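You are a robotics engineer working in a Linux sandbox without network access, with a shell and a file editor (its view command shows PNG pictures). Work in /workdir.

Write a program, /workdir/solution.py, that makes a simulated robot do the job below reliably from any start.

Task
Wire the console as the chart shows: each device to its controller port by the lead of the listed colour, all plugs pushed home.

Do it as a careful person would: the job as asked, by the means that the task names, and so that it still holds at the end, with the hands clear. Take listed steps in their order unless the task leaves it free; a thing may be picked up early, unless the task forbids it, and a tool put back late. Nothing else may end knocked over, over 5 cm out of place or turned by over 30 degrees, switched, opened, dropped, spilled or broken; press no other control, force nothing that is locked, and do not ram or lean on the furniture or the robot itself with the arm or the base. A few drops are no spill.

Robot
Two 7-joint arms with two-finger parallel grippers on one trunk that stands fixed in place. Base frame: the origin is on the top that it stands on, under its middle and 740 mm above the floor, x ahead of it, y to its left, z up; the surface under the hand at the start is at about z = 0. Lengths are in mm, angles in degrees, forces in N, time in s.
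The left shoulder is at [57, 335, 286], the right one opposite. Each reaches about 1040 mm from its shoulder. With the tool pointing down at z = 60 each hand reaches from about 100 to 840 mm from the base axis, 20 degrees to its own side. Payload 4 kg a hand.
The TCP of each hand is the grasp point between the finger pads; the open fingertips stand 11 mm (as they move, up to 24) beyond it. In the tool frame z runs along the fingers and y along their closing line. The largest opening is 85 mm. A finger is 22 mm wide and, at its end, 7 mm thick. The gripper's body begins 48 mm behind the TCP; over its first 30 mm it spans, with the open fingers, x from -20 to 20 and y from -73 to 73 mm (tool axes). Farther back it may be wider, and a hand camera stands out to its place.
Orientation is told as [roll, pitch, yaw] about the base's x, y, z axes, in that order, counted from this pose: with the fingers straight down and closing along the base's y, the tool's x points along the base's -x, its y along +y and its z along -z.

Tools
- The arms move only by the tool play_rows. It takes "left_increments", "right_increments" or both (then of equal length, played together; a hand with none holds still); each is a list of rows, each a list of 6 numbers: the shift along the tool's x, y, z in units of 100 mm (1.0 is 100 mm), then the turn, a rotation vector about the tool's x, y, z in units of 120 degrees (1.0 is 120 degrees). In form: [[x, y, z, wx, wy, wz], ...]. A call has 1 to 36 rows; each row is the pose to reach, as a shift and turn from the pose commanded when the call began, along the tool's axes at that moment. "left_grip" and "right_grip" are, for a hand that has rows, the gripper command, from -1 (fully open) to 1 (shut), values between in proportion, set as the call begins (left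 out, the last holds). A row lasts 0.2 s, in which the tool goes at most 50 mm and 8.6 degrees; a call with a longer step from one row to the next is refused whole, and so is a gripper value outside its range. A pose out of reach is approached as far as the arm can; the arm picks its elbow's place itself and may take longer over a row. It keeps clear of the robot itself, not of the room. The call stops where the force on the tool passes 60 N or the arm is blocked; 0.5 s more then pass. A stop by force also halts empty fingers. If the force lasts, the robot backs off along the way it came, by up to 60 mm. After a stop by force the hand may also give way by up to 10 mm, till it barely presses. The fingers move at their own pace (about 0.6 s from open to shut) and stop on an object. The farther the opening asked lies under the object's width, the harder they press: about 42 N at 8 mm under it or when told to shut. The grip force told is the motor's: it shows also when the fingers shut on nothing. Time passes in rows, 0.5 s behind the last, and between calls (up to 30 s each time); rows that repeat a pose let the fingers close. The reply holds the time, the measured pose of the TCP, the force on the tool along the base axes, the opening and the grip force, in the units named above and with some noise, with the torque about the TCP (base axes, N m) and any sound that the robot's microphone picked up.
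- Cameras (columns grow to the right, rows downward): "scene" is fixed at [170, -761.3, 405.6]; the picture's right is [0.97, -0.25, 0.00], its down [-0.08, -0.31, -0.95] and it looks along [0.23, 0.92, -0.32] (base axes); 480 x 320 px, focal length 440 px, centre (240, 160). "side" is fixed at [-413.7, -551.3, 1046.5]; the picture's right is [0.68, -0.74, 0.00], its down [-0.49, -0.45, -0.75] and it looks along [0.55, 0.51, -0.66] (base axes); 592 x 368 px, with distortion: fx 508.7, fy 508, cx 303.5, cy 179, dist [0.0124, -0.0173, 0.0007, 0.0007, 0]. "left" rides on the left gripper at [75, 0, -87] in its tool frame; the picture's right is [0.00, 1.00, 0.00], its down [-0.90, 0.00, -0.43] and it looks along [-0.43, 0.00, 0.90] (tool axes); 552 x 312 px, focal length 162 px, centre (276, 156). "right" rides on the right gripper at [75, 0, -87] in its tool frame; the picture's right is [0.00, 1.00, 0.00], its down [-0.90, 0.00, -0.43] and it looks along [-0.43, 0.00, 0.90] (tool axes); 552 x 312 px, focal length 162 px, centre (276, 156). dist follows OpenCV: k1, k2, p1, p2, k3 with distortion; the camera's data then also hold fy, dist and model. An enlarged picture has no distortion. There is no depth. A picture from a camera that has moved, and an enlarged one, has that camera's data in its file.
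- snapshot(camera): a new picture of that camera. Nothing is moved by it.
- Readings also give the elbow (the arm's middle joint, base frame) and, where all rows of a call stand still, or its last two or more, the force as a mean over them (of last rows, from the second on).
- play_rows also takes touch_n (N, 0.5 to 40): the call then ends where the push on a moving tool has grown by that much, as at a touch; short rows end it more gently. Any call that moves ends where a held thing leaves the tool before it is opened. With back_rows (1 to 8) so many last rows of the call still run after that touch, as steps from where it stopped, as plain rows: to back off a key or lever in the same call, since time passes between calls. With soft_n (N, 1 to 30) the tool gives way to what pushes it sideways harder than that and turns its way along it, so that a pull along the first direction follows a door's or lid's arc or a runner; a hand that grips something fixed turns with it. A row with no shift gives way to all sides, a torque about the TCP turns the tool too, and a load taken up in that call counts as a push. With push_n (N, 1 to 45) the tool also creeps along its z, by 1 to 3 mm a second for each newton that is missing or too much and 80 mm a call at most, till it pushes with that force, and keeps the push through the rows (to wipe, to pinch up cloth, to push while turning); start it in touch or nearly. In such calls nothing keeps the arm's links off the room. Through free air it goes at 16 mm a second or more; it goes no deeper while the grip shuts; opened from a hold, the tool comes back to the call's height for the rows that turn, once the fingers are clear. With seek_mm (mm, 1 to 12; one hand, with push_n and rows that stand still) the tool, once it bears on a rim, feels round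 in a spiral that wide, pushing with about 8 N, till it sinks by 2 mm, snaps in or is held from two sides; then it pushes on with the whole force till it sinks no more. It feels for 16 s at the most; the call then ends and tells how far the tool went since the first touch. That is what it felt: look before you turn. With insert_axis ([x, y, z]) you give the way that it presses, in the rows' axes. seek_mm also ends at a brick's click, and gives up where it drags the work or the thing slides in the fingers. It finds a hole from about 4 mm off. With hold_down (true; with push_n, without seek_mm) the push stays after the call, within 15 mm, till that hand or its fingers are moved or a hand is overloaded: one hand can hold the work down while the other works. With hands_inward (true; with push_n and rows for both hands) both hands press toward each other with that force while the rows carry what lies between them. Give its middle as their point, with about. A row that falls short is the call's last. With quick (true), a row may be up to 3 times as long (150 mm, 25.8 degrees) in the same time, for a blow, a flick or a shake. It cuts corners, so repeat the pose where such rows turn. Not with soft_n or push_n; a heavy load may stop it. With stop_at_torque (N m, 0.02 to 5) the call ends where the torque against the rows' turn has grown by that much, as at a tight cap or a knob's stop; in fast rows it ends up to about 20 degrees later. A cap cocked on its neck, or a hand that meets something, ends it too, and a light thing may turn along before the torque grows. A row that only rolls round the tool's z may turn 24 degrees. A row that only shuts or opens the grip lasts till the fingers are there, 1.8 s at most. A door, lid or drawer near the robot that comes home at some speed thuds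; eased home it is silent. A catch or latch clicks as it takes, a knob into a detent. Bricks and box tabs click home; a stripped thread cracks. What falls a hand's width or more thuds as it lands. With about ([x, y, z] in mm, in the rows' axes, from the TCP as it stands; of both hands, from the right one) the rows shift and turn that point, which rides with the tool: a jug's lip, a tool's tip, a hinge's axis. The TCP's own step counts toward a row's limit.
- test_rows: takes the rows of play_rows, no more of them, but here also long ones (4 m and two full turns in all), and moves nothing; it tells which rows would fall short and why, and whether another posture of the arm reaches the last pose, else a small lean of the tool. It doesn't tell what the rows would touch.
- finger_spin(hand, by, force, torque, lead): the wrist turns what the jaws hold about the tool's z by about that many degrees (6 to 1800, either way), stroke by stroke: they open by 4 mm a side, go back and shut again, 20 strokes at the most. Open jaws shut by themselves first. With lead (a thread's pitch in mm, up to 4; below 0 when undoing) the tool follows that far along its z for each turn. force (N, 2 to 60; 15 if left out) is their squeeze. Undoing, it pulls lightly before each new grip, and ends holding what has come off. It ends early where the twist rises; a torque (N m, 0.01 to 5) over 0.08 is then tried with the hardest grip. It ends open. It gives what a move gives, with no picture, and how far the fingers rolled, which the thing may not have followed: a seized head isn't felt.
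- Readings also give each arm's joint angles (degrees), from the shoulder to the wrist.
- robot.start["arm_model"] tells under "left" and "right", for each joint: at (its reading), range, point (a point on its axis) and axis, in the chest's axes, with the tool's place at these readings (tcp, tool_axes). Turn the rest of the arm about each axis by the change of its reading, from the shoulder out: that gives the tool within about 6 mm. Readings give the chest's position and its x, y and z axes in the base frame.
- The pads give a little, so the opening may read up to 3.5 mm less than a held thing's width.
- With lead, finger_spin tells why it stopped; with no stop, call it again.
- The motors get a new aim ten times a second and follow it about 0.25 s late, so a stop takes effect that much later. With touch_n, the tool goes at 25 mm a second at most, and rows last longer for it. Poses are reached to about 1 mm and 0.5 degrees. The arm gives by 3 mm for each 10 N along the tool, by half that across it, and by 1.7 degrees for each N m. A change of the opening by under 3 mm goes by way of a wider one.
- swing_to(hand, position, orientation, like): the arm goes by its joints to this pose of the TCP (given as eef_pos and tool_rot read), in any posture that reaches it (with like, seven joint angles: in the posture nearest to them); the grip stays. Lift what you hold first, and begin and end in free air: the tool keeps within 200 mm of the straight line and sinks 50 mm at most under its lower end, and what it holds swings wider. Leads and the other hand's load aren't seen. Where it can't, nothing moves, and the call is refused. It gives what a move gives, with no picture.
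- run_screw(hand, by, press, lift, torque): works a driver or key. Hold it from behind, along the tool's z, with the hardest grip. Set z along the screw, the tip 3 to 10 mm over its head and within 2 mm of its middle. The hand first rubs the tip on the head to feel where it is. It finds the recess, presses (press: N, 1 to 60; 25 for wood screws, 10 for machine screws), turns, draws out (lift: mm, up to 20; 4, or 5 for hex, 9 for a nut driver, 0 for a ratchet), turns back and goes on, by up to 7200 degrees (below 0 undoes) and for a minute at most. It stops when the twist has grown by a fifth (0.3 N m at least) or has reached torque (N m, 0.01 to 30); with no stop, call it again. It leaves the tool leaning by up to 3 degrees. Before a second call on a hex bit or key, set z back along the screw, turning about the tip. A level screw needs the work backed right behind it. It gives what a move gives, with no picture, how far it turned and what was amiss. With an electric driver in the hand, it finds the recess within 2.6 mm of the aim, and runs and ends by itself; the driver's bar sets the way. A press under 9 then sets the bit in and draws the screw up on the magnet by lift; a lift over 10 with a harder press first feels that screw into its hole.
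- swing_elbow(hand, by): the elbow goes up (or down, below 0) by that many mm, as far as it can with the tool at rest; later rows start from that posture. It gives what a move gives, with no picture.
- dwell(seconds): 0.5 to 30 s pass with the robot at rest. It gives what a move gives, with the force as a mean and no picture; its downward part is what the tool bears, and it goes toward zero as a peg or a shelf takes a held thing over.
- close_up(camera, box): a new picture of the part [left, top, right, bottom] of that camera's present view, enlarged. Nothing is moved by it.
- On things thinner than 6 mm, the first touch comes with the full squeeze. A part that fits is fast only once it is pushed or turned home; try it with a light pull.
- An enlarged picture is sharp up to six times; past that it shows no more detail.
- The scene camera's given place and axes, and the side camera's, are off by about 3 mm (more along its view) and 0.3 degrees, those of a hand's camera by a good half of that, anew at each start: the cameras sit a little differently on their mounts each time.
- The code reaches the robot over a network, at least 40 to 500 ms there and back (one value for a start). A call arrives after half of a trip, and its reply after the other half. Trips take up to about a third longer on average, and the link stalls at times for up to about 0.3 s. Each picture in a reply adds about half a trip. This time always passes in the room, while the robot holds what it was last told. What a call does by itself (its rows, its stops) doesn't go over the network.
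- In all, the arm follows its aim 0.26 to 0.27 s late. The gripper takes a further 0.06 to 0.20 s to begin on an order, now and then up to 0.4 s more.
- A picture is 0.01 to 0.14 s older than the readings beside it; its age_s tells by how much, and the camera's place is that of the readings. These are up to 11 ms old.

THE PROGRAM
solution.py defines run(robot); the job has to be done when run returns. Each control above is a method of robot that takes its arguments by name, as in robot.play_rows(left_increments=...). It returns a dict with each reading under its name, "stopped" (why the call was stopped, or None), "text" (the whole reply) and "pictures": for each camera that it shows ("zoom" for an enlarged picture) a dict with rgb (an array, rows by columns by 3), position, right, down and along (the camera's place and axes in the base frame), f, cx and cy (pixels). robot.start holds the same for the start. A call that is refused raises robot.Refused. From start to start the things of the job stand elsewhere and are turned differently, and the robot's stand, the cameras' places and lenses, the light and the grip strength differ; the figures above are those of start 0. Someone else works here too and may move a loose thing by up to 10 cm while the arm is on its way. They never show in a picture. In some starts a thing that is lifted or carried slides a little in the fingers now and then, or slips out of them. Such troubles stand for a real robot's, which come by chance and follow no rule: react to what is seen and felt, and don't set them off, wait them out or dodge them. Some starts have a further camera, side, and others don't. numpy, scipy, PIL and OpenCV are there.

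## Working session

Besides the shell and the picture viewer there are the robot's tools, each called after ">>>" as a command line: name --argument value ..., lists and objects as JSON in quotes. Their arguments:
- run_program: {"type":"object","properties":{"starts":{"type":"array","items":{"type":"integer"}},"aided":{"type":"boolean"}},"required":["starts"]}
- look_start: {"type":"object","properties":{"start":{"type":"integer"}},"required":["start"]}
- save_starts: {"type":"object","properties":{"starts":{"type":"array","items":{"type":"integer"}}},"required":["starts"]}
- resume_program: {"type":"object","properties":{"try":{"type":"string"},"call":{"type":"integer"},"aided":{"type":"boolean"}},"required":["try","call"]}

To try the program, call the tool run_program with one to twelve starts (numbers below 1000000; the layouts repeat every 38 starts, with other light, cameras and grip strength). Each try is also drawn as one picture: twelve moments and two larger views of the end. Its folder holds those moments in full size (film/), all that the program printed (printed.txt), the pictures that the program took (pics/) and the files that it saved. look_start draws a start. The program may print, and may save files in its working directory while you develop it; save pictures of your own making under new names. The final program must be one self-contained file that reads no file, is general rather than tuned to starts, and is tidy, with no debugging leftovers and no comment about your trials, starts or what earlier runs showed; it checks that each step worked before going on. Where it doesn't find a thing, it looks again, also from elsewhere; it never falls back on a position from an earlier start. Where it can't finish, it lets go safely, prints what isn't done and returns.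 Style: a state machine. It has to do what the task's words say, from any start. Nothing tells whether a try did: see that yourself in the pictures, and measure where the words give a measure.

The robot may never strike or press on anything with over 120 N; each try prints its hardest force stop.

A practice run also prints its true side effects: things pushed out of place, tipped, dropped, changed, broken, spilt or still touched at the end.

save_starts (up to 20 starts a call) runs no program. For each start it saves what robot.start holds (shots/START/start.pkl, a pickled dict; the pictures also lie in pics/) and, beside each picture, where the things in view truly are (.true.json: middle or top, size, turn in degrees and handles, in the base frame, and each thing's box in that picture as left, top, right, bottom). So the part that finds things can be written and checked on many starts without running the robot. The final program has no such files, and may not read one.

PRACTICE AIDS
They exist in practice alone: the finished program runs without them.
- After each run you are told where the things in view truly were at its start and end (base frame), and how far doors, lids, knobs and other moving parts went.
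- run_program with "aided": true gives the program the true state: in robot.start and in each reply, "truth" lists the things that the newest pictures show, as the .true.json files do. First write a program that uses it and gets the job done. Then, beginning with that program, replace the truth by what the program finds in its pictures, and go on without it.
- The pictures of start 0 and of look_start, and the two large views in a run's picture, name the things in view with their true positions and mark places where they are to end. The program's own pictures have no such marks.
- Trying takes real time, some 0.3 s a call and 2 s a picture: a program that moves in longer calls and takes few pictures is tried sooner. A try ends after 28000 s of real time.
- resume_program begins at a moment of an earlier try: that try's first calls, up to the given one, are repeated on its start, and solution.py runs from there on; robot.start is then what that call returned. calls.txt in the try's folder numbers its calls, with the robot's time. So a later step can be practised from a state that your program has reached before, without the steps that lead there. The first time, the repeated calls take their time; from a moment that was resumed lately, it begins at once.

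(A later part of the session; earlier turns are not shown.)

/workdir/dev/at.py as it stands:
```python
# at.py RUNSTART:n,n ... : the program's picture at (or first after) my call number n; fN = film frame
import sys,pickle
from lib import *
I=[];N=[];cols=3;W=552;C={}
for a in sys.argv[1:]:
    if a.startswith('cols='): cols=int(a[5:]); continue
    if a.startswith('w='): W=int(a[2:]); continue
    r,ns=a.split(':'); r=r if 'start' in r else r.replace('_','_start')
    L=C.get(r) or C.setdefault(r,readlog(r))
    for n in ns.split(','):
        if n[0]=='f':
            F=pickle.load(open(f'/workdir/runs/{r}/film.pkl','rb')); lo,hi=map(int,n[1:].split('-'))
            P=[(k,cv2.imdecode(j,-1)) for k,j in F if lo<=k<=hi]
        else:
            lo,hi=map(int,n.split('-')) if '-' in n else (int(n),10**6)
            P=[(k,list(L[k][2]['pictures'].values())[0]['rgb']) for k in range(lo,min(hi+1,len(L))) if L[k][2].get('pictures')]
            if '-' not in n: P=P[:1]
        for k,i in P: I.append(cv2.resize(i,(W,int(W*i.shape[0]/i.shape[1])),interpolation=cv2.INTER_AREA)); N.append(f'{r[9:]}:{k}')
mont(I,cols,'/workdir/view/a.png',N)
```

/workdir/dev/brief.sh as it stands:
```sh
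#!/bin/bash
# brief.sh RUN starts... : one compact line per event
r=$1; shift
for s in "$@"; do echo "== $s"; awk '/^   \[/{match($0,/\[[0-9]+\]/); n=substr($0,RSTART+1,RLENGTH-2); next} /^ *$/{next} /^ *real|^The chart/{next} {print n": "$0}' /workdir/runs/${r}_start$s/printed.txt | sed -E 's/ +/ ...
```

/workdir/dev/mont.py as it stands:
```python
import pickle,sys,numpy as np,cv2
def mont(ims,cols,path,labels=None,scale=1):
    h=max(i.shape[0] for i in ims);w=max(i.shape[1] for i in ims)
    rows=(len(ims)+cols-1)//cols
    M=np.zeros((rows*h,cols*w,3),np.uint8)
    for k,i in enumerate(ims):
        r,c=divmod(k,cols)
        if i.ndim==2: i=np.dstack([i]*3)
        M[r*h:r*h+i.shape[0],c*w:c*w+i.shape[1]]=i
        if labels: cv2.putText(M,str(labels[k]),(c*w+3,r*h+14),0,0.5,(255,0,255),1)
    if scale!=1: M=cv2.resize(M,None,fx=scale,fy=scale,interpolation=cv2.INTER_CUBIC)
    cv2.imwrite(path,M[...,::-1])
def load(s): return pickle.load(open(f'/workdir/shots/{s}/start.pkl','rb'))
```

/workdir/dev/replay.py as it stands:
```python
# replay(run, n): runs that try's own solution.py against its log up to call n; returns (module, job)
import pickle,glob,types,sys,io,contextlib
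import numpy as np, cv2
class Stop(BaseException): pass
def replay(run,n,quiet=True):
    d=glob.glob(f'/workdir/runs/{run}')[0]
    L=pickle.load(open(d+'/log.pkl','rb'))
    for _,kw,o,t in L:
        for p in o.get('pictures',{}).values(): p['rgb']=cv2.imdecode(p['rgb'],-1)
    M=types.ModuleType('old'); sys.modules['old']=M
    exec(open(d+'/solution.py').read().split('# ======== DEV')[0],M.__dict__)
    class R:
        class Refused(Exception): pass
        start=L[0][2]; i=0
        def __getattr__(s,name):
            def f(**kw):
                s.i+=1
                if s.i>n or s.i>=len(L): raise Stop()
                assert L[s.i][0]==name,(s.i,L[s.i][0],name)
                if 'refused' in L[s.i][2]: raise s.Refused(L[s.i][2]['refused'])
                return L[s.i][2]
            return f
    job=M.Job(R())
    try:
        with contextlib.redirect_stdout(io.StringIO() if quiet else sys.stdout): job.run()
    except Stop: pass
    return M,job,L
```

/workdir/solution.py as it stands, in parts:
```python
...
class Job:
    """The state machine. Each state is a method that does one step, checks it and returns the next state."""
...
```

View /workdir/view/a.png

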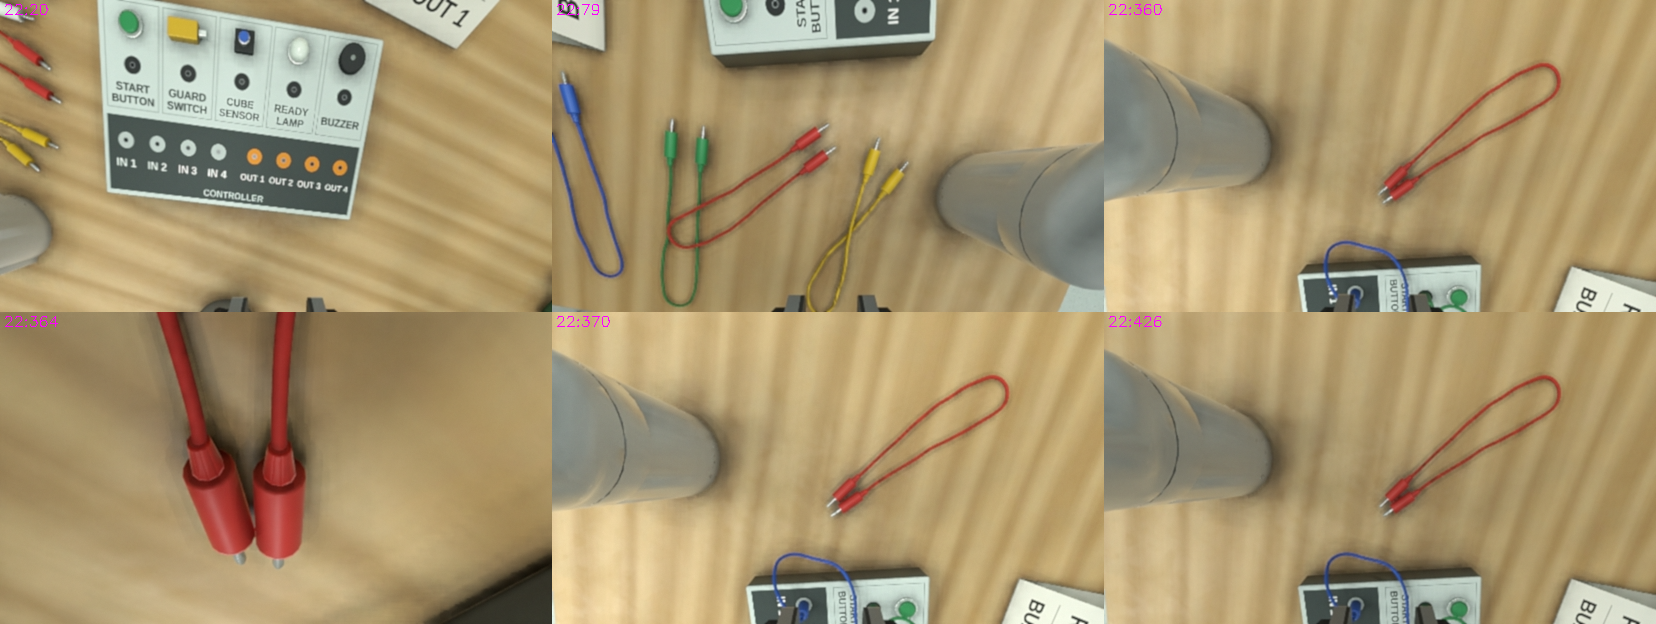

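```bash
cd /workdir; W=300 dev/brief.sh 013 7 9 14 | sed -E 's/np.float64//g; s/gauge [^|]*\| //g; s/side [^|]*\| //g; s/\| \|/|/g' ; for s in 1 3 7 9 11 12 14 22; do echo $s refused $(grep -c REFUSED runs/013_start$s/printed.txt) skipped $(grep -c skipped runs/013_start$s/printed.txt) rings: $(grep "^   rings" runs/013_start$s/printed.txt | awk '{printf $2" "}'); done; grep -h "^   console" runs/01[1-3]_*/printed.txt | awk '$3>12 || $4>3' | grep -v '\[' | head
```

```text
== 7
| console 0.69 6 0.6 | found [(-230 -17 19), (-242 16 20)]
24: T white at [-242 16] slant 35 c154 | landing READY LAMP [200 -180] -58 | | feel 1.0 [-2.6 0.6] | depth 15.4 [0.1 -0.6] 3.1 True | HOME READY LAMP. | found [(229 -195 -47)]
63: T white at [229 -195] slant 50 c229 | | feel 0.9 [-3.7 0.1] | depth 17.0 [-1.5 -0.4] 4.0 True | HOME OUT 3. | console 0.69 6 0.5 | found [(-258 -116 3), (-261 -81 4)]
91: T red at [-261 -81] slant 35 c133 | landing BUZZER [200 -200] -72 | | feel 4.3 | depth 17.2 [0.9 -0.1] 2.4 True | HOME BUZZER. | found [(250 -202 -65)]
120: T red at [250 -202] slant 35 c166 | | feel 4.6 | depth 17.3 [0.5 0.8] 3.3 True | HOME OUT 1. | console 0.66 6 0.7 | found [(-212 -199 -7), (-208 -165 -7)]
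147: T yellow at [-208 -165] slant 30 c300 | landing IN 4 [-260 -120] -161 | | feel 4.3 | depth 16.2 [0.9 0.7] 3.3 True | HOME IN 4. | found [(-292 -121 153)]
176: T yellow at [-292 -121] slant 130 c133 False 13.0 | laying 1 [-320 -0] 158 469 | found [(-317 -6 135)]
189: T yellow at [-317 -6] slant 110 c58 False 13.0 | laying 2 [200 -200] -102 678 | found [(202 -204 -10)]
204: T yellow at [202 -204] slant 90 c23 False 13.0 | laying 3 [220 -200] -22 664 | found [(220 -202 -18)] | Unplugging the lead, as the hand has no room at the yellow plug. | landing GUARD SWITCH [-120 -220] -103 | | feel 1.1 [-2.7 0.3]
248: T yellow at [-119 -269] slant 35 c150 | | feel 3.6 | depth 16.6 [-0.3 1.3] 1.6 True | HOME IN 4. | console 0.63 6 0.8 | found [(-309 207 28), (-293 175 27)]
278: T blue at [-293 175] slant 35 c205 | landing IN 1 [-380 -60] -175 | | feel 3.4 | depth 18.9 [0.6 -1.5] 3.9 True | HOME IN 1. | found [(-411 -87 175)]
306: T blue at [-411 -87] slant 110 c106 False 13.0 | laying 1 [-440 -80] -142 420 | found [(-437 -84 -120)]
328: T blue at [-437 -84] slant 35 c327 | | ring {} | swept False | feel 1.1 [-3.5 -0.7] | depth 15.3 [-1.6 -0.9] 2.9 True | HOME CUBE SENSOR. | console 0.62 7 0.7 | found [(-269 46 7), (-274 80 8)]
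364: T green at [-274 80] slant 35 c165 | landing START BUTTON [-340 -80] -151 | | feel -0.4 [0.8 0.3] | depth 15.7 [2.3 -0.1] 3.5 True | HOME START BUTTON. | found [(-418 -108 -147)]
391: T green at [-418 -108] slant 35 c214 | | feel 5.1 | depth 15.8 [1.7 0.1] 4.5 True | HOME IN 2. | console 0.62 7 0.5 | heights [(2.0), (2.0), (-1.0), (-1.0), (-1.0), (0.0), (0.0),
430: The console is wired as the chart shows.
== 9
| console 0.75 4 0.7 | found [(-269 -16 12), (-276 18 11)]
24: T white at [-269 -16] slant 35 c199 | landing READY LAMP [300 -20] -14 | | feel 0.8 [-3.8 0.4] | depth 16.8 [-2.1 -0.2] 3.2 True | HOME READY LAMP. | found [(247 -67 -65)]
55: T white at [247 -67] slant 50 c343 | | feel 0.6 [-3.7 0.5] | depth 15.4 [-2 -0.4] 3.7 True | HOME OUT 3. | console 0.75 4 0.9 | found [(-265 -97 8), (-270 -62 8)]
82: T red at [-265 -97] slant 35 c133 | landing BUZZER [300 -100] -39 | ring {} | swept False | feel 1.3 [-2.4 -0.5] | depth 17.2 [2.7 -0] 3.8 True | HOME BUZZER. | found [(360 -118 -36)]
117: T red at [360 -118] slant 35 c152 | | feel 0.8 [-3.3 -0.6] | depth 15.3 [-0 -0] 4.2 True | HOME OUT 1. | console 0.72 4 0.8 | found [(-274 -161 26), (-258 -192 26)]
145: T yellow at [-274 -161] slant 35 c183 | landing GUARD SWITCH [-320 -40] -163 | | feel 4.2 | depth 16.5 [0.6 -1] 4.4 True | HOME GUARD SWITCH. | found [(-318 -69 -169)]
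185: T yellow at [-318 -69] slant 35 c277 | | ring {} | swept False | feel 4.5 | depth 19.0 [0.9 0.2] 8.5 True | HOME IN 4. | console 0.68 4 0.8 | found [(-344 155 39), (-317 129 38)]
226: T blue at [-344 155] slant 35 c217 | landing IN 1 [-380 -60] -175 | | feel 0.3 [-3.1 0] | depth 16.5 [-1.1 -0.1] 5.0 True | HOME IN 1. | found [(-469 -139 -166)]
252: T blue at [-469 -139] slant 90 c34 False 13.0 | laying 1 [-400 20] -179 390 | found [(-399 19 -180)]
267: T blue at [-399 19] slant 35 c294 | | feel 5.1 | depth 16.2 [2.1 -0.5] 8.0 True | HOME CUBE SENSOR. | console 0.68 4 0.8 | found [(-302 97 -28), (-316 85 -51)]
300: T green at [-316 85] slant 90 c430 False 5.3 |
304: !! 'take': the fingers closed to 2 mm, not on a plug. | found [(-326 78 -64), (-307 90 -34)]
309: T green at [-326 78] slant 90 c446 False 5.3 | skipped [464 433 490] | skipped [464 433 440] | skipped [544 433 440] | skipped [544 351 490] | skipped [544 351 440] | skipped [624 351 440] | laying 1 [-440 -80] -119 188 | found [(-428 -87 -108), (-440 -82 -111)]
324: T green at [-440 -82] slant 90 c369 False 5.3 |
328: !! 'take': the fingers closed to 2 mm, not on a plug. | found [(-448 -78 -121), (-422 -90 -104)]
333: T green at [-448 -78] slant 110 c183 False 13.0 | laying 2 [-440 -140] -119 271 | found [(-444 -139 -119)]
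351: T green at [-444 -139] slant 35 c101 | landing START BUTTON [-360 -60] -157 | | feel 5.0 | depth 14.8 [0.3 -0.1] 3.3 True | HOME START BUTTON. | found [(-344 -54 179)]
377: T green at [-344 -54] slant 110 c75 False 13.0 | laying 1 [-380 20] -159 337 | found [(-381 20 171)]
390: T green at [-381 20] slant 90 c23 False 13.0 | laying 2 [-420 80] -159 458 | found [(-422 81 -179)]
404: T green at [-422 81] slant 35 c233 | | ring {} | swept False | feel 2.2 [-3.9 -0.7] | depth 15.8 [-0.3 0.5] 4.1 True | HOME IN 2. | console 0.67 4 0.8 | heights [(0.0), (0.0), (-2.0), (-1.0), (-2.0), n
452: The console is wired as the chart shows.
== 14
| console 0.67 1 0.6 | found [(-216 19 -6), (-212 54 -5)]
27: T white at [-212 54] slant 35 c129 | landing READY LAMP [80 -200] -86 | | feel 5.3 | depth 15.7 [0.4 0.5] 6.4 True | HOME READY LAMP. | found [(83 -202 -95)]
57: T white at [83 -202] slant 50 c175 | | feel 1.9 [-2.9 -0] | depth 14.5 [-0.9 -0.7] 2.5 True | HOME OUT 3. | console 0.67 1 0.5 | found [(-224 -46 -3), (-222 -11 -1)]
90: T red at [-222 -11] slant 110 c73 False 13.0 | laying 3 [-222 -11] -1 7
100: !! 'lay_down': no good place is found for the red plug. | found [(-223 -9 -1), (-223 -47 1)]
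105: T red at [-223 -9] slant 110 c78 False 13.0 | laying 3 [-223 -9] -1 5
115: !! 'lay_down': no good place is found for the red plug. | found [(-222 -47 1), (-224 -8 -1)]
120: T red at [-224 -8] slant 110 c78 False 13.0 | laying 3 [-224 -8] -1 5
130: !! 'lay_down': no good place is found for the red plug. | found [(-222 -47 1), (-224 -6 -1)]
135: T red at [-224 -6] slant 110 c77 False 13.0 | laying 3 [-224 -6] -1 4
145: !! 'lay_down': no good place is found for the red plug. | found [(-227 -87 -17), (-228 -118 -21)]
150: T yellow at [-228 -118] slant 130 c219 False 13.0 | laying 1 [-440 20] -152 372 | found [(-440 16 -153)]
172: T yellow at [-440 16] slant 35 c175 | landing GUARD SWITCH [-320 20] -176 | | feel 4.2 | depth 14.2 [0.4 -0.3] 3.3 True | HOME GUARD SWITCH. | found [(-342 41 -169)]
199: T yellow at [-342 41] slant 35 c166 | | feel 3.9 | depth 13.6 [0.4 0] 2.8 True | HOME IN 4. | console 0.64 1 0.8 | found [(-180 -64 61), (-225 -5 62)]
227: T red at [-225 -5] slant 90 c65 False 13.0 | skipped [289 181 490] | skipped [289 181 440] | skipped [369 181 440] | skipped [304 358 490] | skipped [304 358 440] | skipped [384 358 440] | laying 1 [-180 260] 48 263 | found [(-177 256 49)]
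244: T red at [-177 256] slant 50 c339 | landing BUZZER [100 -220] -95 | | feel 0.7 [-4.4 -0] | depth 13.9 [-2.9 1.6] 2.8 True | HOME BUZZER. | found [(114 -173 -103)]
272: T red at [114 -173] slant 90 c24 False 13.0 | laying 1 [80 -260] -132 771 | found [(81 -254 -110)]
290: T red at [81 -254] slant 42 c240 | | feel 1.6 [-3.3 0] | depth 15.4 [-0.1 0.1] 5.8 True | HOME OUT 1. | console 0.61 1 0.7 | found [(-215 163 -18), (-208 196 -12)]
332: T blue at [-215 163] slant 35 c396 | landing CUBE SENSOR [-200 240] 135 | | feel 4.4 | depth 16.6 [1 -0.3] 8.5 True | HOME CUBE SENSOR. | found [(-191 260 168)]
375: T blue at [-191 260] slant 90 c20 False 13.0 | laying 1 [-280 40] -132 416 | found [(-281 42 -141)]
388: T blue at [-281 42] slant 50 c178 | | feel 1.5 [-3.7 0.4] | depth 16.0 [-0.9 0.7] 9.4 True | HOME IN 1. | console 0.62 2 0.3 | found [(-240 126 -15), (-242 90 -5)]
420: T green at [-242 90] slant 35 c190 | landing START BUTTON [-360 -40] -161 | | feel 5.2 | depth 16.3 [0 -0.1] 8.5 True | HOME START BUTTON. | found [(-426 -69 -165)]
470: T green at [-426 -69] slant 35 c156 | | feel 1.8 [-2.9 -0.6] | depth 14.9 [-0.5 -0.1] 3.2 True | HOME IN 2. | console 0.62 1 0.5 | heights [(-1.0), (3.0), (-2.0), (1.0), (-1.0), (0.0), n
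504: The console is wired as the chart shows.
1 refused 36 skipped 8 rings: 7 3 0 0 7 1 7 4 1 2 0 0 1 0 0 1 1
3 refused 2 skipped 0 rings: 7 4 7 4 8 6 6 4 3 2
7 refused 13 skipped 0 rings: 7 11 1 4 6 6 5 4 1 2 2
9 refused 25 skipped 6 rings: 9 4 3 5 7 5 4 4 3 2
11 refused 7 skipped 0 rings: 5 5 2 4 6 6 1 2 1 2
12 refused 12 skipped 0 rings: 5 4 2 4
14 refused 33 skipped 6 rings: 7 8 5 6 1 5 2 3 1 2
22 refused 9 skipped 0 rings: 10 7 4 9 6 3 2 2 2
```

```bash
cd /workdir/dev; cat > t_ref.py <<'E'
import pickle,sys,numpy as np
np.set_printoptions(precision=0,suppress=True,linewidth=200)
for s in sys.argv[1:]:
    L=pickle.load(open(f'/workdir/runs/{s}/log.pkl','rb')); q=None;last=-9;n=0
    for i,(name,kw,o,t) in enumerate(L):
        if 'refused' in o:
            n=n+1 if i-last==1 else 0; last=i
            if n<2: print(s[9:],i,np.array(p),'->',np.array(kw['position']),np.array(q),'->',np.array(kw['like']),o['refused'][:40])
        elif 'left_joint angles' in o: q=o['left_joint angles'];p=o['left_eef_pos']
print(L[0][2]['arm_model']['left']['range'])
E
python t_ref.py 013_start1 013_start9 013_start14 013_start7 013_start12 | sed 's/\. / /g; s/\.\]/]/g; s/  */ /g; s/it found no way.*//'
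cat ../runs/013_start*/printed.txt | grep -A4 "^   feel" | grep "feel\|depth" | paste - - | grep "feel [^ ]* \[" | tr -d '[]' | awk '{print $2,$3,$4,"|",$6,$7,$8,$9,$10}' | sort -n
```

```text
1 36 [ 192 -112 268] -> [330 -82 170] [ 62 3 -17 129 56 10 131] -> [ 64 22 25 124 100 -29 107] 
1 92 [279 211 99] -> [255 252 520] [ 7 53 47 136 -60 86 -161] -> [ 22 -29 21 95 -19 92 -126] 
1 93 [279 211 99] -> [255 252 520] [ 7 53 47 136 -60 86 -161] -> [ 33 -31 23 95 -14 90 -134] 
1 129 [ 329 -143 173] -> [ 314 -138 320] [ 34 29 -17 109 -44 24 -95] -> [ 45 7 -24 123 -79 -14 -84] 
1 130 [ 329 -143 173] -> [ 314 -138 320] [ 34 29 -17 109 -44 24 -95] -> [ 53 7 -16 123 -82 -13 -83] 
1 159 [287 -8 348] -> [ 257 -204 278] [ 76 -12 39 129 -51 32 -98] -> [ 51 18 -31 117 -82 -22 -106] 
1 160 [287 -8 348] -> [ 257 -204 278] [ 76 -12 39 129 -51 32 -98] -> [ 76 15 -0 118 -81 -13 -110] 
1 162 [ 274 -198 278] -> [ 243 -225 188] [ 82 16 27 118 -95 24 -74] -> [ 90 32 0 113 -87 -36 -131] 
1 163 [ 274 -198 278] -> [ 243 -225 188] [ 82 16 27 118 -95 24 -74] -> [ 77 33 -18 113 -84 -45 -130] 
1 351 [416 221 366] -> [409 230 469] [-22 -23 -13 137 111 -33 -39] -> [ -0 -33 -24 131 41 21 -62] 
1 352 [416 221 366] -> [406 227 450] [-22 -23 -13 137 111 -33 -39] -> [ -4 -34 -27 137 61 13 -70] 
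1 363 [429 200 472] -> [415 191 524] [ -3 -31 -18 136 96 -2 18] -> [ 16 -24 -29 119 60 46 73] 
1 364 [429 200 472] -> [425 274 549] [ -3 -31 -18 136 96 -2 18] -> [-16 -38 -26 130 55 10 -28] 
9 35 [ 171 -156 364] -> [242 -46 267] [ 34 10 -60 101 36 48 130] -> [ 17 -3 -51 137 84 5 124] 
9 155 [259 479 364] -> [327 153 170] [-29 -19 37 118 -24 75 -89] -> [ 45 28 -21 114 38 70 27] 
9 156 [259 479 364] -> [327 153 170] [-29 -19 37 118 -24 75 -89] -> [ 33 32 -39 113 44 77 20] 
9 191 [280 421 98] -> [251 160 350] [ -0 62 -54 139 64 93 152] -> [ 45 -10 -32 116 30 78 77] 
9 192 [280 421 98] -> [251 160 350] [ -0 62 -54 139 64 93 152] -> [ 20 -14 -48 116 25 74 85] 
9 273 [376 484 100] -> [407 427 190] [ 44 48 34 138 -104 -31 7] -> [ 27 5 60 137 -50 28 18] 
9 274 [376 484 100] -> [330 521 201] [ 44 48 34 138 -104 -31 7] -> [ 12 1 71 137 -44 36 16] 
9 410 [442 494 99] -> [418 438 235] [ 26 45 17 125 -107 -45 17] -> [-12 -2 24 137 -58 27 -6] 
9 411 [442 494 99] -> [438 451 272] [ 26 45 17 125 -107 -45 17] -> [-13 -6 20 137 -65 21 -9] 
9 413 [438 435 156] -> [412 394 206] [ 20 18 15 137 -99 -26 4] -> [ -7 2 23 137 -53 28 -10] 
14 38 [208 -89 268] -> [342 -89 171] [ 79 1 2 131 53 12 131] -> [ 66 22 25 123 97 -24 102] 
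14 303 [ 282 -201 317] -> [ 297 -234 303] [ 81 12 8 115 76 11 87] -> [ 74 20 24 107 100 -33 87] 
14 304 [ 282 -201 317] -> [ 354 -140 306] [ 81 12 8 115 76 11 87] -> [ 74 12 7 110 46 25 53] 
14 342 [452 129 330] -> [389 42 265] [ 18 -6 4 129 122 -21 56] -> [ 45 2 -12 134 86 23 55] 
14 343 [452 129 330] -> [389 43 250] [ 18 -6 4 129 122 -21 56] -> [ 50 2 -1 135 84 14 59] 
14 428 [387 252 467] -> [378 258 518] [-22 -43 -13 137 116 -26 -59] -> [ -5 -44 -22 135 47 14 -78] 
14 429 [387 252 467] -> [394 263 540] [-22 -43 -13 137 116 -26 -59] -> [ -6 -42 -20 135 67 8 -91] 
14 442 [395 220 504] -> [379 225 500] [-21 -45 -22 137 100 -13 -80] -> [ -1 -39 -27 127 34 28 -106] 
14 443 [395 220 504] -> [385 278 557] [-21 -45 -22 137 100 -13 -80] -> [ -0 -43 -15 132 53 14 -102] 
7 34 [204 65 580] -> [153 -30 580] [ 57 -45 -25 136 88 31 87] -> [ 41 -27 0 109 126 -57 74] 
7 35 [204 65 580] -> [160 -36 549] [ 57 -45 -25 136 88 31 87] -> [ 40 -34 -10 119 127 -36 77] 
7 102 [ 48 -111 365] -> [ 188 -102 268] [ 94 -4 -5 110 16 41 152] -> [ 83 1 5 131 59 9 129] 
7 312 [277 438 102] -> [274 466 105] [ 11 53 86 130 -51 81 -151] -> [-34 30 31 126 -38 59 -12] 
7 313 [277 438 102] -> [274 466 105] [ 11 53 86 130 -51 81 -151] -> [-40 30 21 124 -32 58 -20] 
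12 35 [212 48 521] -> [ 35 -151 520] [ 32 -11 -26 79 -0 92 4] -> [ 51 13 -31 65 -23 86 -122] 
12 36 [212 48 521] -> [ 35 -151 520] [ 32 -11 -26 79 -0 92 4] -> [ 73 11 0 66 -32 89 -117] 
12 111 [239 173 681] -> [153 64 680] [ 91 -27 -23 105 75 101 91] -> [ 45 -53 -15 129 83 2 98] 
12 113 [174 91 700] -> [111 10 660] [105 -39 -18 118 84 72 83] -> [ 95 -45 7 128 106 4 77] 
12 115 [124 33 716] -> [ 72 -26 670] [ 68 -41 -26 121 90 34 77] -> [ 44 -46 -24 122 106 -8 71] 
12 117 [ 72 -26 680] -> [ 21 -84 616] [ 59 -40 -31 122 93 20 86] -> [ 29 -23 -23 92 125 -70 62] 
12 119 [ 47 -55 700] -> [ 21 -85 660] [ 58 -36 -33 117 93 18 95] -> [ 38 -35 -23 105 121 -39 68] 
12 120 [ 47 -55 700] -> [ 26 -88 670] [ 58 -36 -33 117 93 18 95] -> [ 53 -34 -23 113 117 -15 80] 
[[-175.0, 175.0], [-126.0, 126.0], [-175.0, 175.0], [2.0, 145.0], [-175.0, 175.0], [-117.0, 117.0], [-175.0, 175.0]]
-0.4 0.6 -0.1 | 8.6 5.8 -1.3 4.0 False
-0.4 0.8 0.3 | 15.7 2.3 -0.1 3.5 True
-0.1 1.4 -0.4 | 15.1 2.4 -0.6 6.0 True
-0.0 -0.2 -1.2 | 16.5 -13.4 -0.6 7.0 False
0.2 -0.4 -0.6 | 13.3 3.8 -1.4 2.7 True
0.3 -3.1 0. | 16.5 -1.1 -0.1 5.0 True
0.6 -3.7 0.5 | 15.4 -2. -0.4 3.7 True
0.7 -4.4 -0. | 13.9 -2.9 1.6 2.8 True
0.8 -3.3 -0.6 | 15.3 -0. -0. 4.2 True
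0.8 -3.8 0.4 | 16.8 -2.1 -0.2 3.2 True
0.9 -3.2 -0.6 | 17.0 -1.2 0.4 8.1 True
0.9 -3.7 0.1 | 17.0 -1.5 -0.4 4.0 True
1.0 -2.6 0.6 | 15.4 0.1 -0.6 3.1 True
1.0 -3.6 -0.6 | 15.3 -1. -0.5 6.9 True
1.1 -2.7 0.3 | 18.6 -1. 0.2 9.4 True
1.1 -3.5 -0.7 | 15.3 -1.6 -0.9 2.9 True
1.3 -1.4 0.6 | 15.4 1.1 0.8 5.2 True
1.3 -2.4 -0.5 | 17.2 2.7 -0. 3.8 True
1.3 -2.9 -0.1 | 13.8 1.6 0.3 2.1 True
1.3 -3.3 -0.1 | 14.4 -1.8 -0.7 7.4 True
1.3 -4.8 0.6 | 14.4 -0.8 0.1 5.9 True
1.4 -3.3 0.2 | 14.6 -1.1 -0.2 3.2 True
1.5 -3.7 0.4 | 16.0 -0.9 0.7 9.4 True
1.5 -4.9 0.2 | 15.3 -1.7 -0.3 2.9 True
1.6 -2.7 -0.6 | 15.2 -1.8 -0.5 3.2 True
1.6 -3.3 0. | 15.4 -0.1 0.1 5.8 True
1.7 -3.7 0.3 | 16.3 0.4 -0.1 6.0 True
1.8 -2.6 -0.5 | 15.0 -0.6 -0.1 4.0 True
1.8 -2.9 -0.6 | 14.9 -0.5 -0.1 3.2 True
1.9 -2.9 -0. | 14.5 -0.9 -0.7 2.5 True
1.9 -4. 0.1 | 14.5 -0.9 -0.1 2.4 True
2.0 -2.7 -0.7 | 15.7 -3.3 0.3 1.8 True
2.0 -3. 0. | 14.3 0.5 0.3 2.5 True
2.0 -3.3 -0.2 | 14.3 -0.8 -0.1 2.3 True
2.0 -3.5 0.5 | 17.6 -2.6 -0.7 2.3 True
2.2 -3.3 -0.1 | 16.0 0.9 0.8 6.2 True
2.2 -3.9 -0.7 | 15.8 -0.3 0.5 4.1 True
2.2 -6.6 -0.1 | 17.1 -1.5 -1.9 6.3 True
2.3 -4. -0.7 | 14.7 -0.6 -0.9 3.4 True
2.6 -9.5 0.4 | 15.0 -1.6 -0.2 2.3 True
2.8 -7. 0.1 | 0.3 -5. -0.2 0.8 False
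```

```bash
cd /workdir/dev; sed -n '/^   \[30[0-9]\]\|^   \[31[0-4]\]\|^   \[32[4-9]\]/p' ../runs/013_start9/printed.txt | cut -c1-150; python - <<'E'
import pickle
L=pickle.load(open('/workdir/runs/013_start9/log.pkl','rb'))
for i in (304,305,313,314,328): print(i,L[i][2].get('left_grip_width'),L[i][2].get('left_finger_force'))
E
grep -h " w [0-4]\.[0-9] " ../runs/0*/printed.txt | grep -o " w [0-4]\.[0-9]" | sort | uniq -c; python at.py 013_9:299-329 cols=3 w=560
```

```text
   [300] t=687.9 (3) swing l [440.0, 416.4, 89.2] F [0.5, -0.1, -0.9] w 21.6 q [-26, 31, -18, 114, 15, 37, -30]
   [301] close_up
   [302] t=691.2 (2) play_ l [464.3, 430.9, 43.6] F [-0.2, -0.2, 0.3] w 18.6 q [-24, 38, -15, 111, 17, 32, -30]
   [303] t=693.3 (2) play_ l [464.5, 430.4, 26.2] F [-0.3, -0.1, 2.5] w 18.6 q [-24, 40, -13, 112, 18, 30, -31]
   [304] t=694.5 (2) play_ l [464.4, 429.9, 26.0] F [0.4, -0.6, 3.8] w 2.1 q [-24, 40, -14, 112, 18, 30, -31]
   [305] t=695.9 (2) play_ l [464.3, 430.0, 26.1] F [-0.2, -0.9, -0.2] w 21.8 q [-24, 40, -14, 112, 17, 30, -31]
   [306] t=697.7 (1) play_ l [464.3, 430.5, 102.2] F [-0.9, -0.2, -0.4] w 21.8 q [-26, 32, -17, 109, 13, 41, -27]
   [307] t=702.3 (3) swing l [325.6, 319.9, 282.7] F [0.3, -1.3, 0.1] w 21.8 q [3, -4, -8, 115, 9, 69, -95]
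   [308] close_up
   [309] t=707.5 (2) swing l [492.9, 438.2, 88.5] F [-0.7, -0.1, 0.0] w 21.8 q [16, 41, 47, 105, -38, 50, -146]
   [310] close_up
   [311] t=710.8 (2) play_ l [463.5, 431.8, 42.3] F [0.0, 0.0, 0.5] w 17.9 q [14, 43, 42, 113, -44, 41, -140]
   [312] t=713.0 (2) play_ l [464.6, 432.1, 25.2] F [0.8, 0.0, 0.9] w 17.9 q [13, 45, 40, 113, -46, 39, -138]
   [313] t=714.1 (2) play_ l [465.0, 432.0, 25.6] F [0.4, -0.5, 1.1] w 2.8 q [13, 45, 40, 113, -46, 39, -138]
   [314] t=715.4 (2) play_ l [463.6, 433.0, 99.4] F [-0.3, -0.8, 0.2] w 2.8 q [18, 37, 49, 110, -37, 49, -145]
   [324] t=746.1 (2) swing l [348.9, 525.8, 89.2] F [-0.1, -0.2, 0.0] w 18.1 q [-18, 26, 22, 123, -17, 34, -96]
   [325] close_up
   [326] t=749.4 (1) play_ l [325.0, 541.5, 42.0] F [0.7, 0.9, -0.2] w 18.1 q [-26, 32, 16, 127, -22, 24, -87]
   [327] t=751.5 (2) play_ l [324.2, 541.5, 27.6] F [0.0, 0.0, 3.6] w 18.1 q [-28, 34, 15, 127, -23, 21, -85]
   [328] t=752.6 (2) play_ l [323.2, 540.3, 27.5] F [-1.5, -3.0, 6.1] w 2.4 q [-28, 34, 14, 127, -23, 21, -85]
   [329] t=754.1 (2) play_ l [323.7, 540.9, 28.6] F [-0.2, 0.3, 0.6] w 22.4 q [-28, 34, 15, 127, -23, 21, -85]
304 2.1 30.0
305 21.8 0.1
313 2.8 30.3
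314 2.8 29.8
328 2.4 29.5
      1  w 2.1
      1  w 2.4
     17  w 2.8
```

View /workdir/view/a.png

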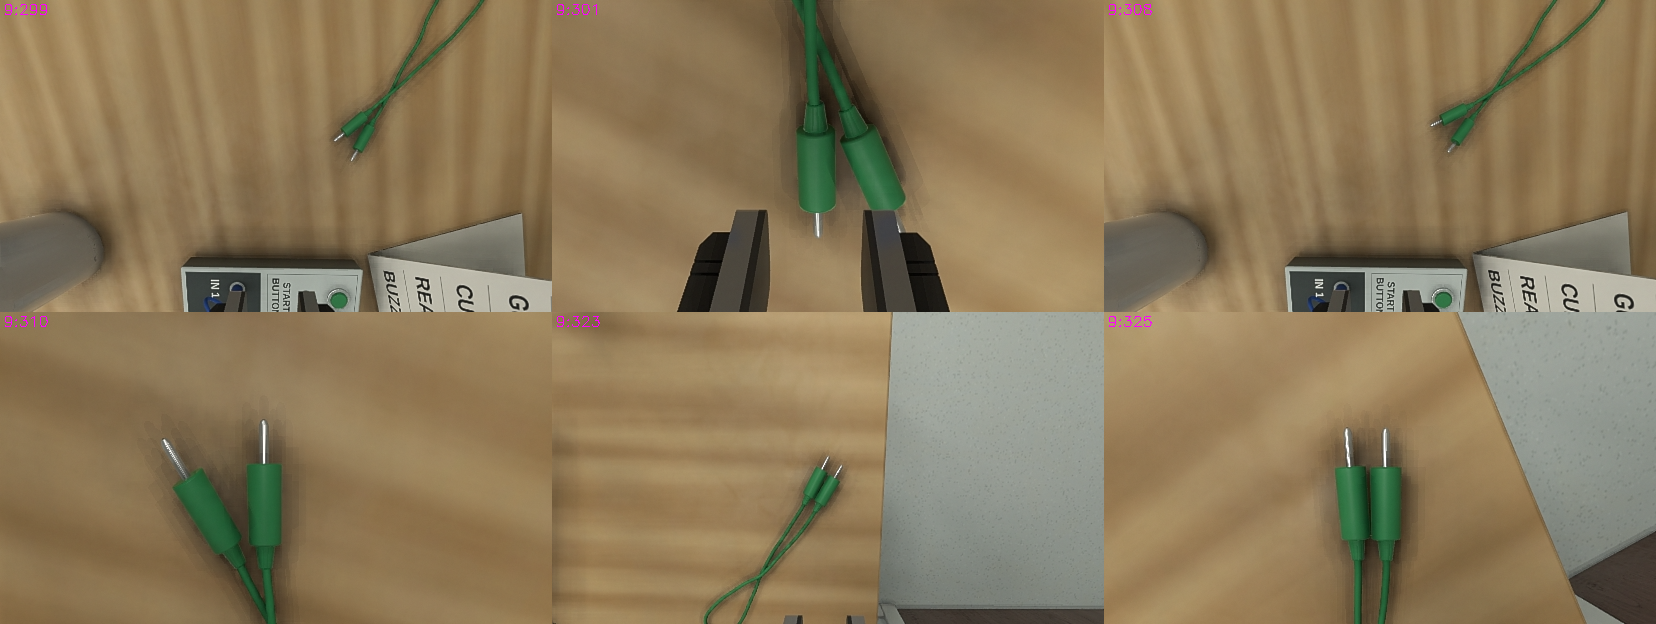

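```bash
cd /workdir/dev; cp -r src src_v4; cat lib.py | head -40; cat > x_aim.py <<'E'
import sys,pickle,types,glob,io,contextlib,numpy as np,cv2
import replay as RP
out=[]
def grab(run):
    d=f'/workdir/runs/{run}'
    L=pickle.load(open(d+'/log.pkl','rb'))
    for _,kw,o,t in L:
        for p in o.get('pictures',{}).values(): p['rgb']=cv2.imdecode(p['rgb'],-1)
    M=types.ModuleType('old'); sys.modules['old']=M
    exec(open(d+'/solution.py').read().split('# ======== DEV')[0],M.__dict__)
    class R:
        class Refused(Exception): pass
        start=L[0][2]; i=0
        def __getattr__(s,name):
            def f(**kw):
                s.i+=1
                if s.i>=len(L) or L[s.i][0]!=name: raise RP.Stop()
                if 'refused' in L[s.i][2]: raise s.Refused(L[s.i][2]['refused'])
                return L[s.i][2]
            return f
    r=R(); job=M.Job(r); fr=M.find_rings
    def spy(view,console,names,reach):
        f=fr(view,console,names,reach)
        if sys._getframe(1).f_code.co_name=='aim':
            pic=dict(list(L[r.i][2]['pictures'].values())[0])
            out.append(dict(run=run,n=r.i,pic=pic,mount=job.eye.mount,white=job.eye.white,console=(console.x,console.y,console.yaw),name=names[0],found=bool(f),colour=job.colour))
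        return f
    M.find_rings=spy
    try:
        with contextlib.redirect_stdout(io.StringIO()): job.run()
    except (RP.Stop,TypeError): pass
    print(run,r.i,len(L),len(out),flush=True)
for run in sys.argv[2:]: grab(run)
pickle.dump(out,open(sys.argv[1],'wb'))
E
(python x_aim.py /tmp/aim1.pkl 013_start1 013_start3 013_start7 013_start9 &  python x_aim.py /tmp/aim2.pkl 013_start11 013_start12 013_start14 013_start22; wait)
```

```text
import pickle,sys,glob,time,json
import numpy as np, cv2
from sol import *
from mont import mont, load
np.set_printoptions(precision=2,suppress=True,linewidth=200)
def readlog(run):
    L=pickle.load(open(glob.glob(f'/workdir/runs/{run}')[0]+'/log.pkl','rb'))
    for n,kw,o,t in L:
        for p in o.get('pictures',{}).values(): p['rgb']=cv2.imdecode(p['rgb'],-1)
    return L
def views(L,mount=np.zeros(6),white=np.full(3,200.)):
    out=[]
    for i,(n,kw,o,t) in enumerate(L):
        if n in('close_up','snapshot'):
            v=View(o['pictures']['zoom' if n=='close_up' else 'left'],mount,white); v.n=i; v.truth=o.get('truth',[]); v.reply=o; out.append(v)
    return out
def truth(L,word):
    for n,kw,o,t in L:
        for x in o.get('truth',[]):
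            if word in x['name']: return x
def u8(a): return np.clip(a,0,255).astype(np.uint8)
GATHER=[f'009_start{s}' for s in (1,3,4,6,7,9,11,13,15,18)]
def prep(r):
    L=readlog(r); V=views(L)
    c,s=find_console(V[0],[330,90]); c,_=fit_console(V[:1],c)
    c,m=fit_console(V[2:5],c,True)
    w=panel_colour(V[2],c)
    for v in V: v.remount(m); v.white=w
    return L,V,c,m
def cached():
    import os
    if not os.path.exists('/tmp/g.pkl'): pickle.dump([prep(r) for r in GATHER],open('/tmp/g.pkl','wb'))
    return pickle.load(open('/tmp/g.pkl','rb'))
def mkroom(c,ch):
    room=Room(); room.console=c; room.chart=ch; room.wall=Place(*ch.to_base([0,228,0])[:2],ch.yaw)
    room.posts+=[(np.array([57,335,0.]),np.array([57,335,286.]),50)]
    return room
def draw(im,v,p,col=(255,0,255)):
    a,b,c=v.project(p.at(np.array([TAIL,FACE,TIP])))
    cv2.line(im,tuple(np.int32(a*16)),tuple(np.int32(b*16)),col,1,16,4); cv2.circle(im,tuple(np.int32(c*16)),32,col,1,16,4)
013_start11 352 353 10
013_start12 179 180 15
013_start1 628 629 15
013_start14 504 505 25
013_start3 354 355 25
013_start7 430 431 36
013_start22 458 459 36
013_start9 452 453 46
```

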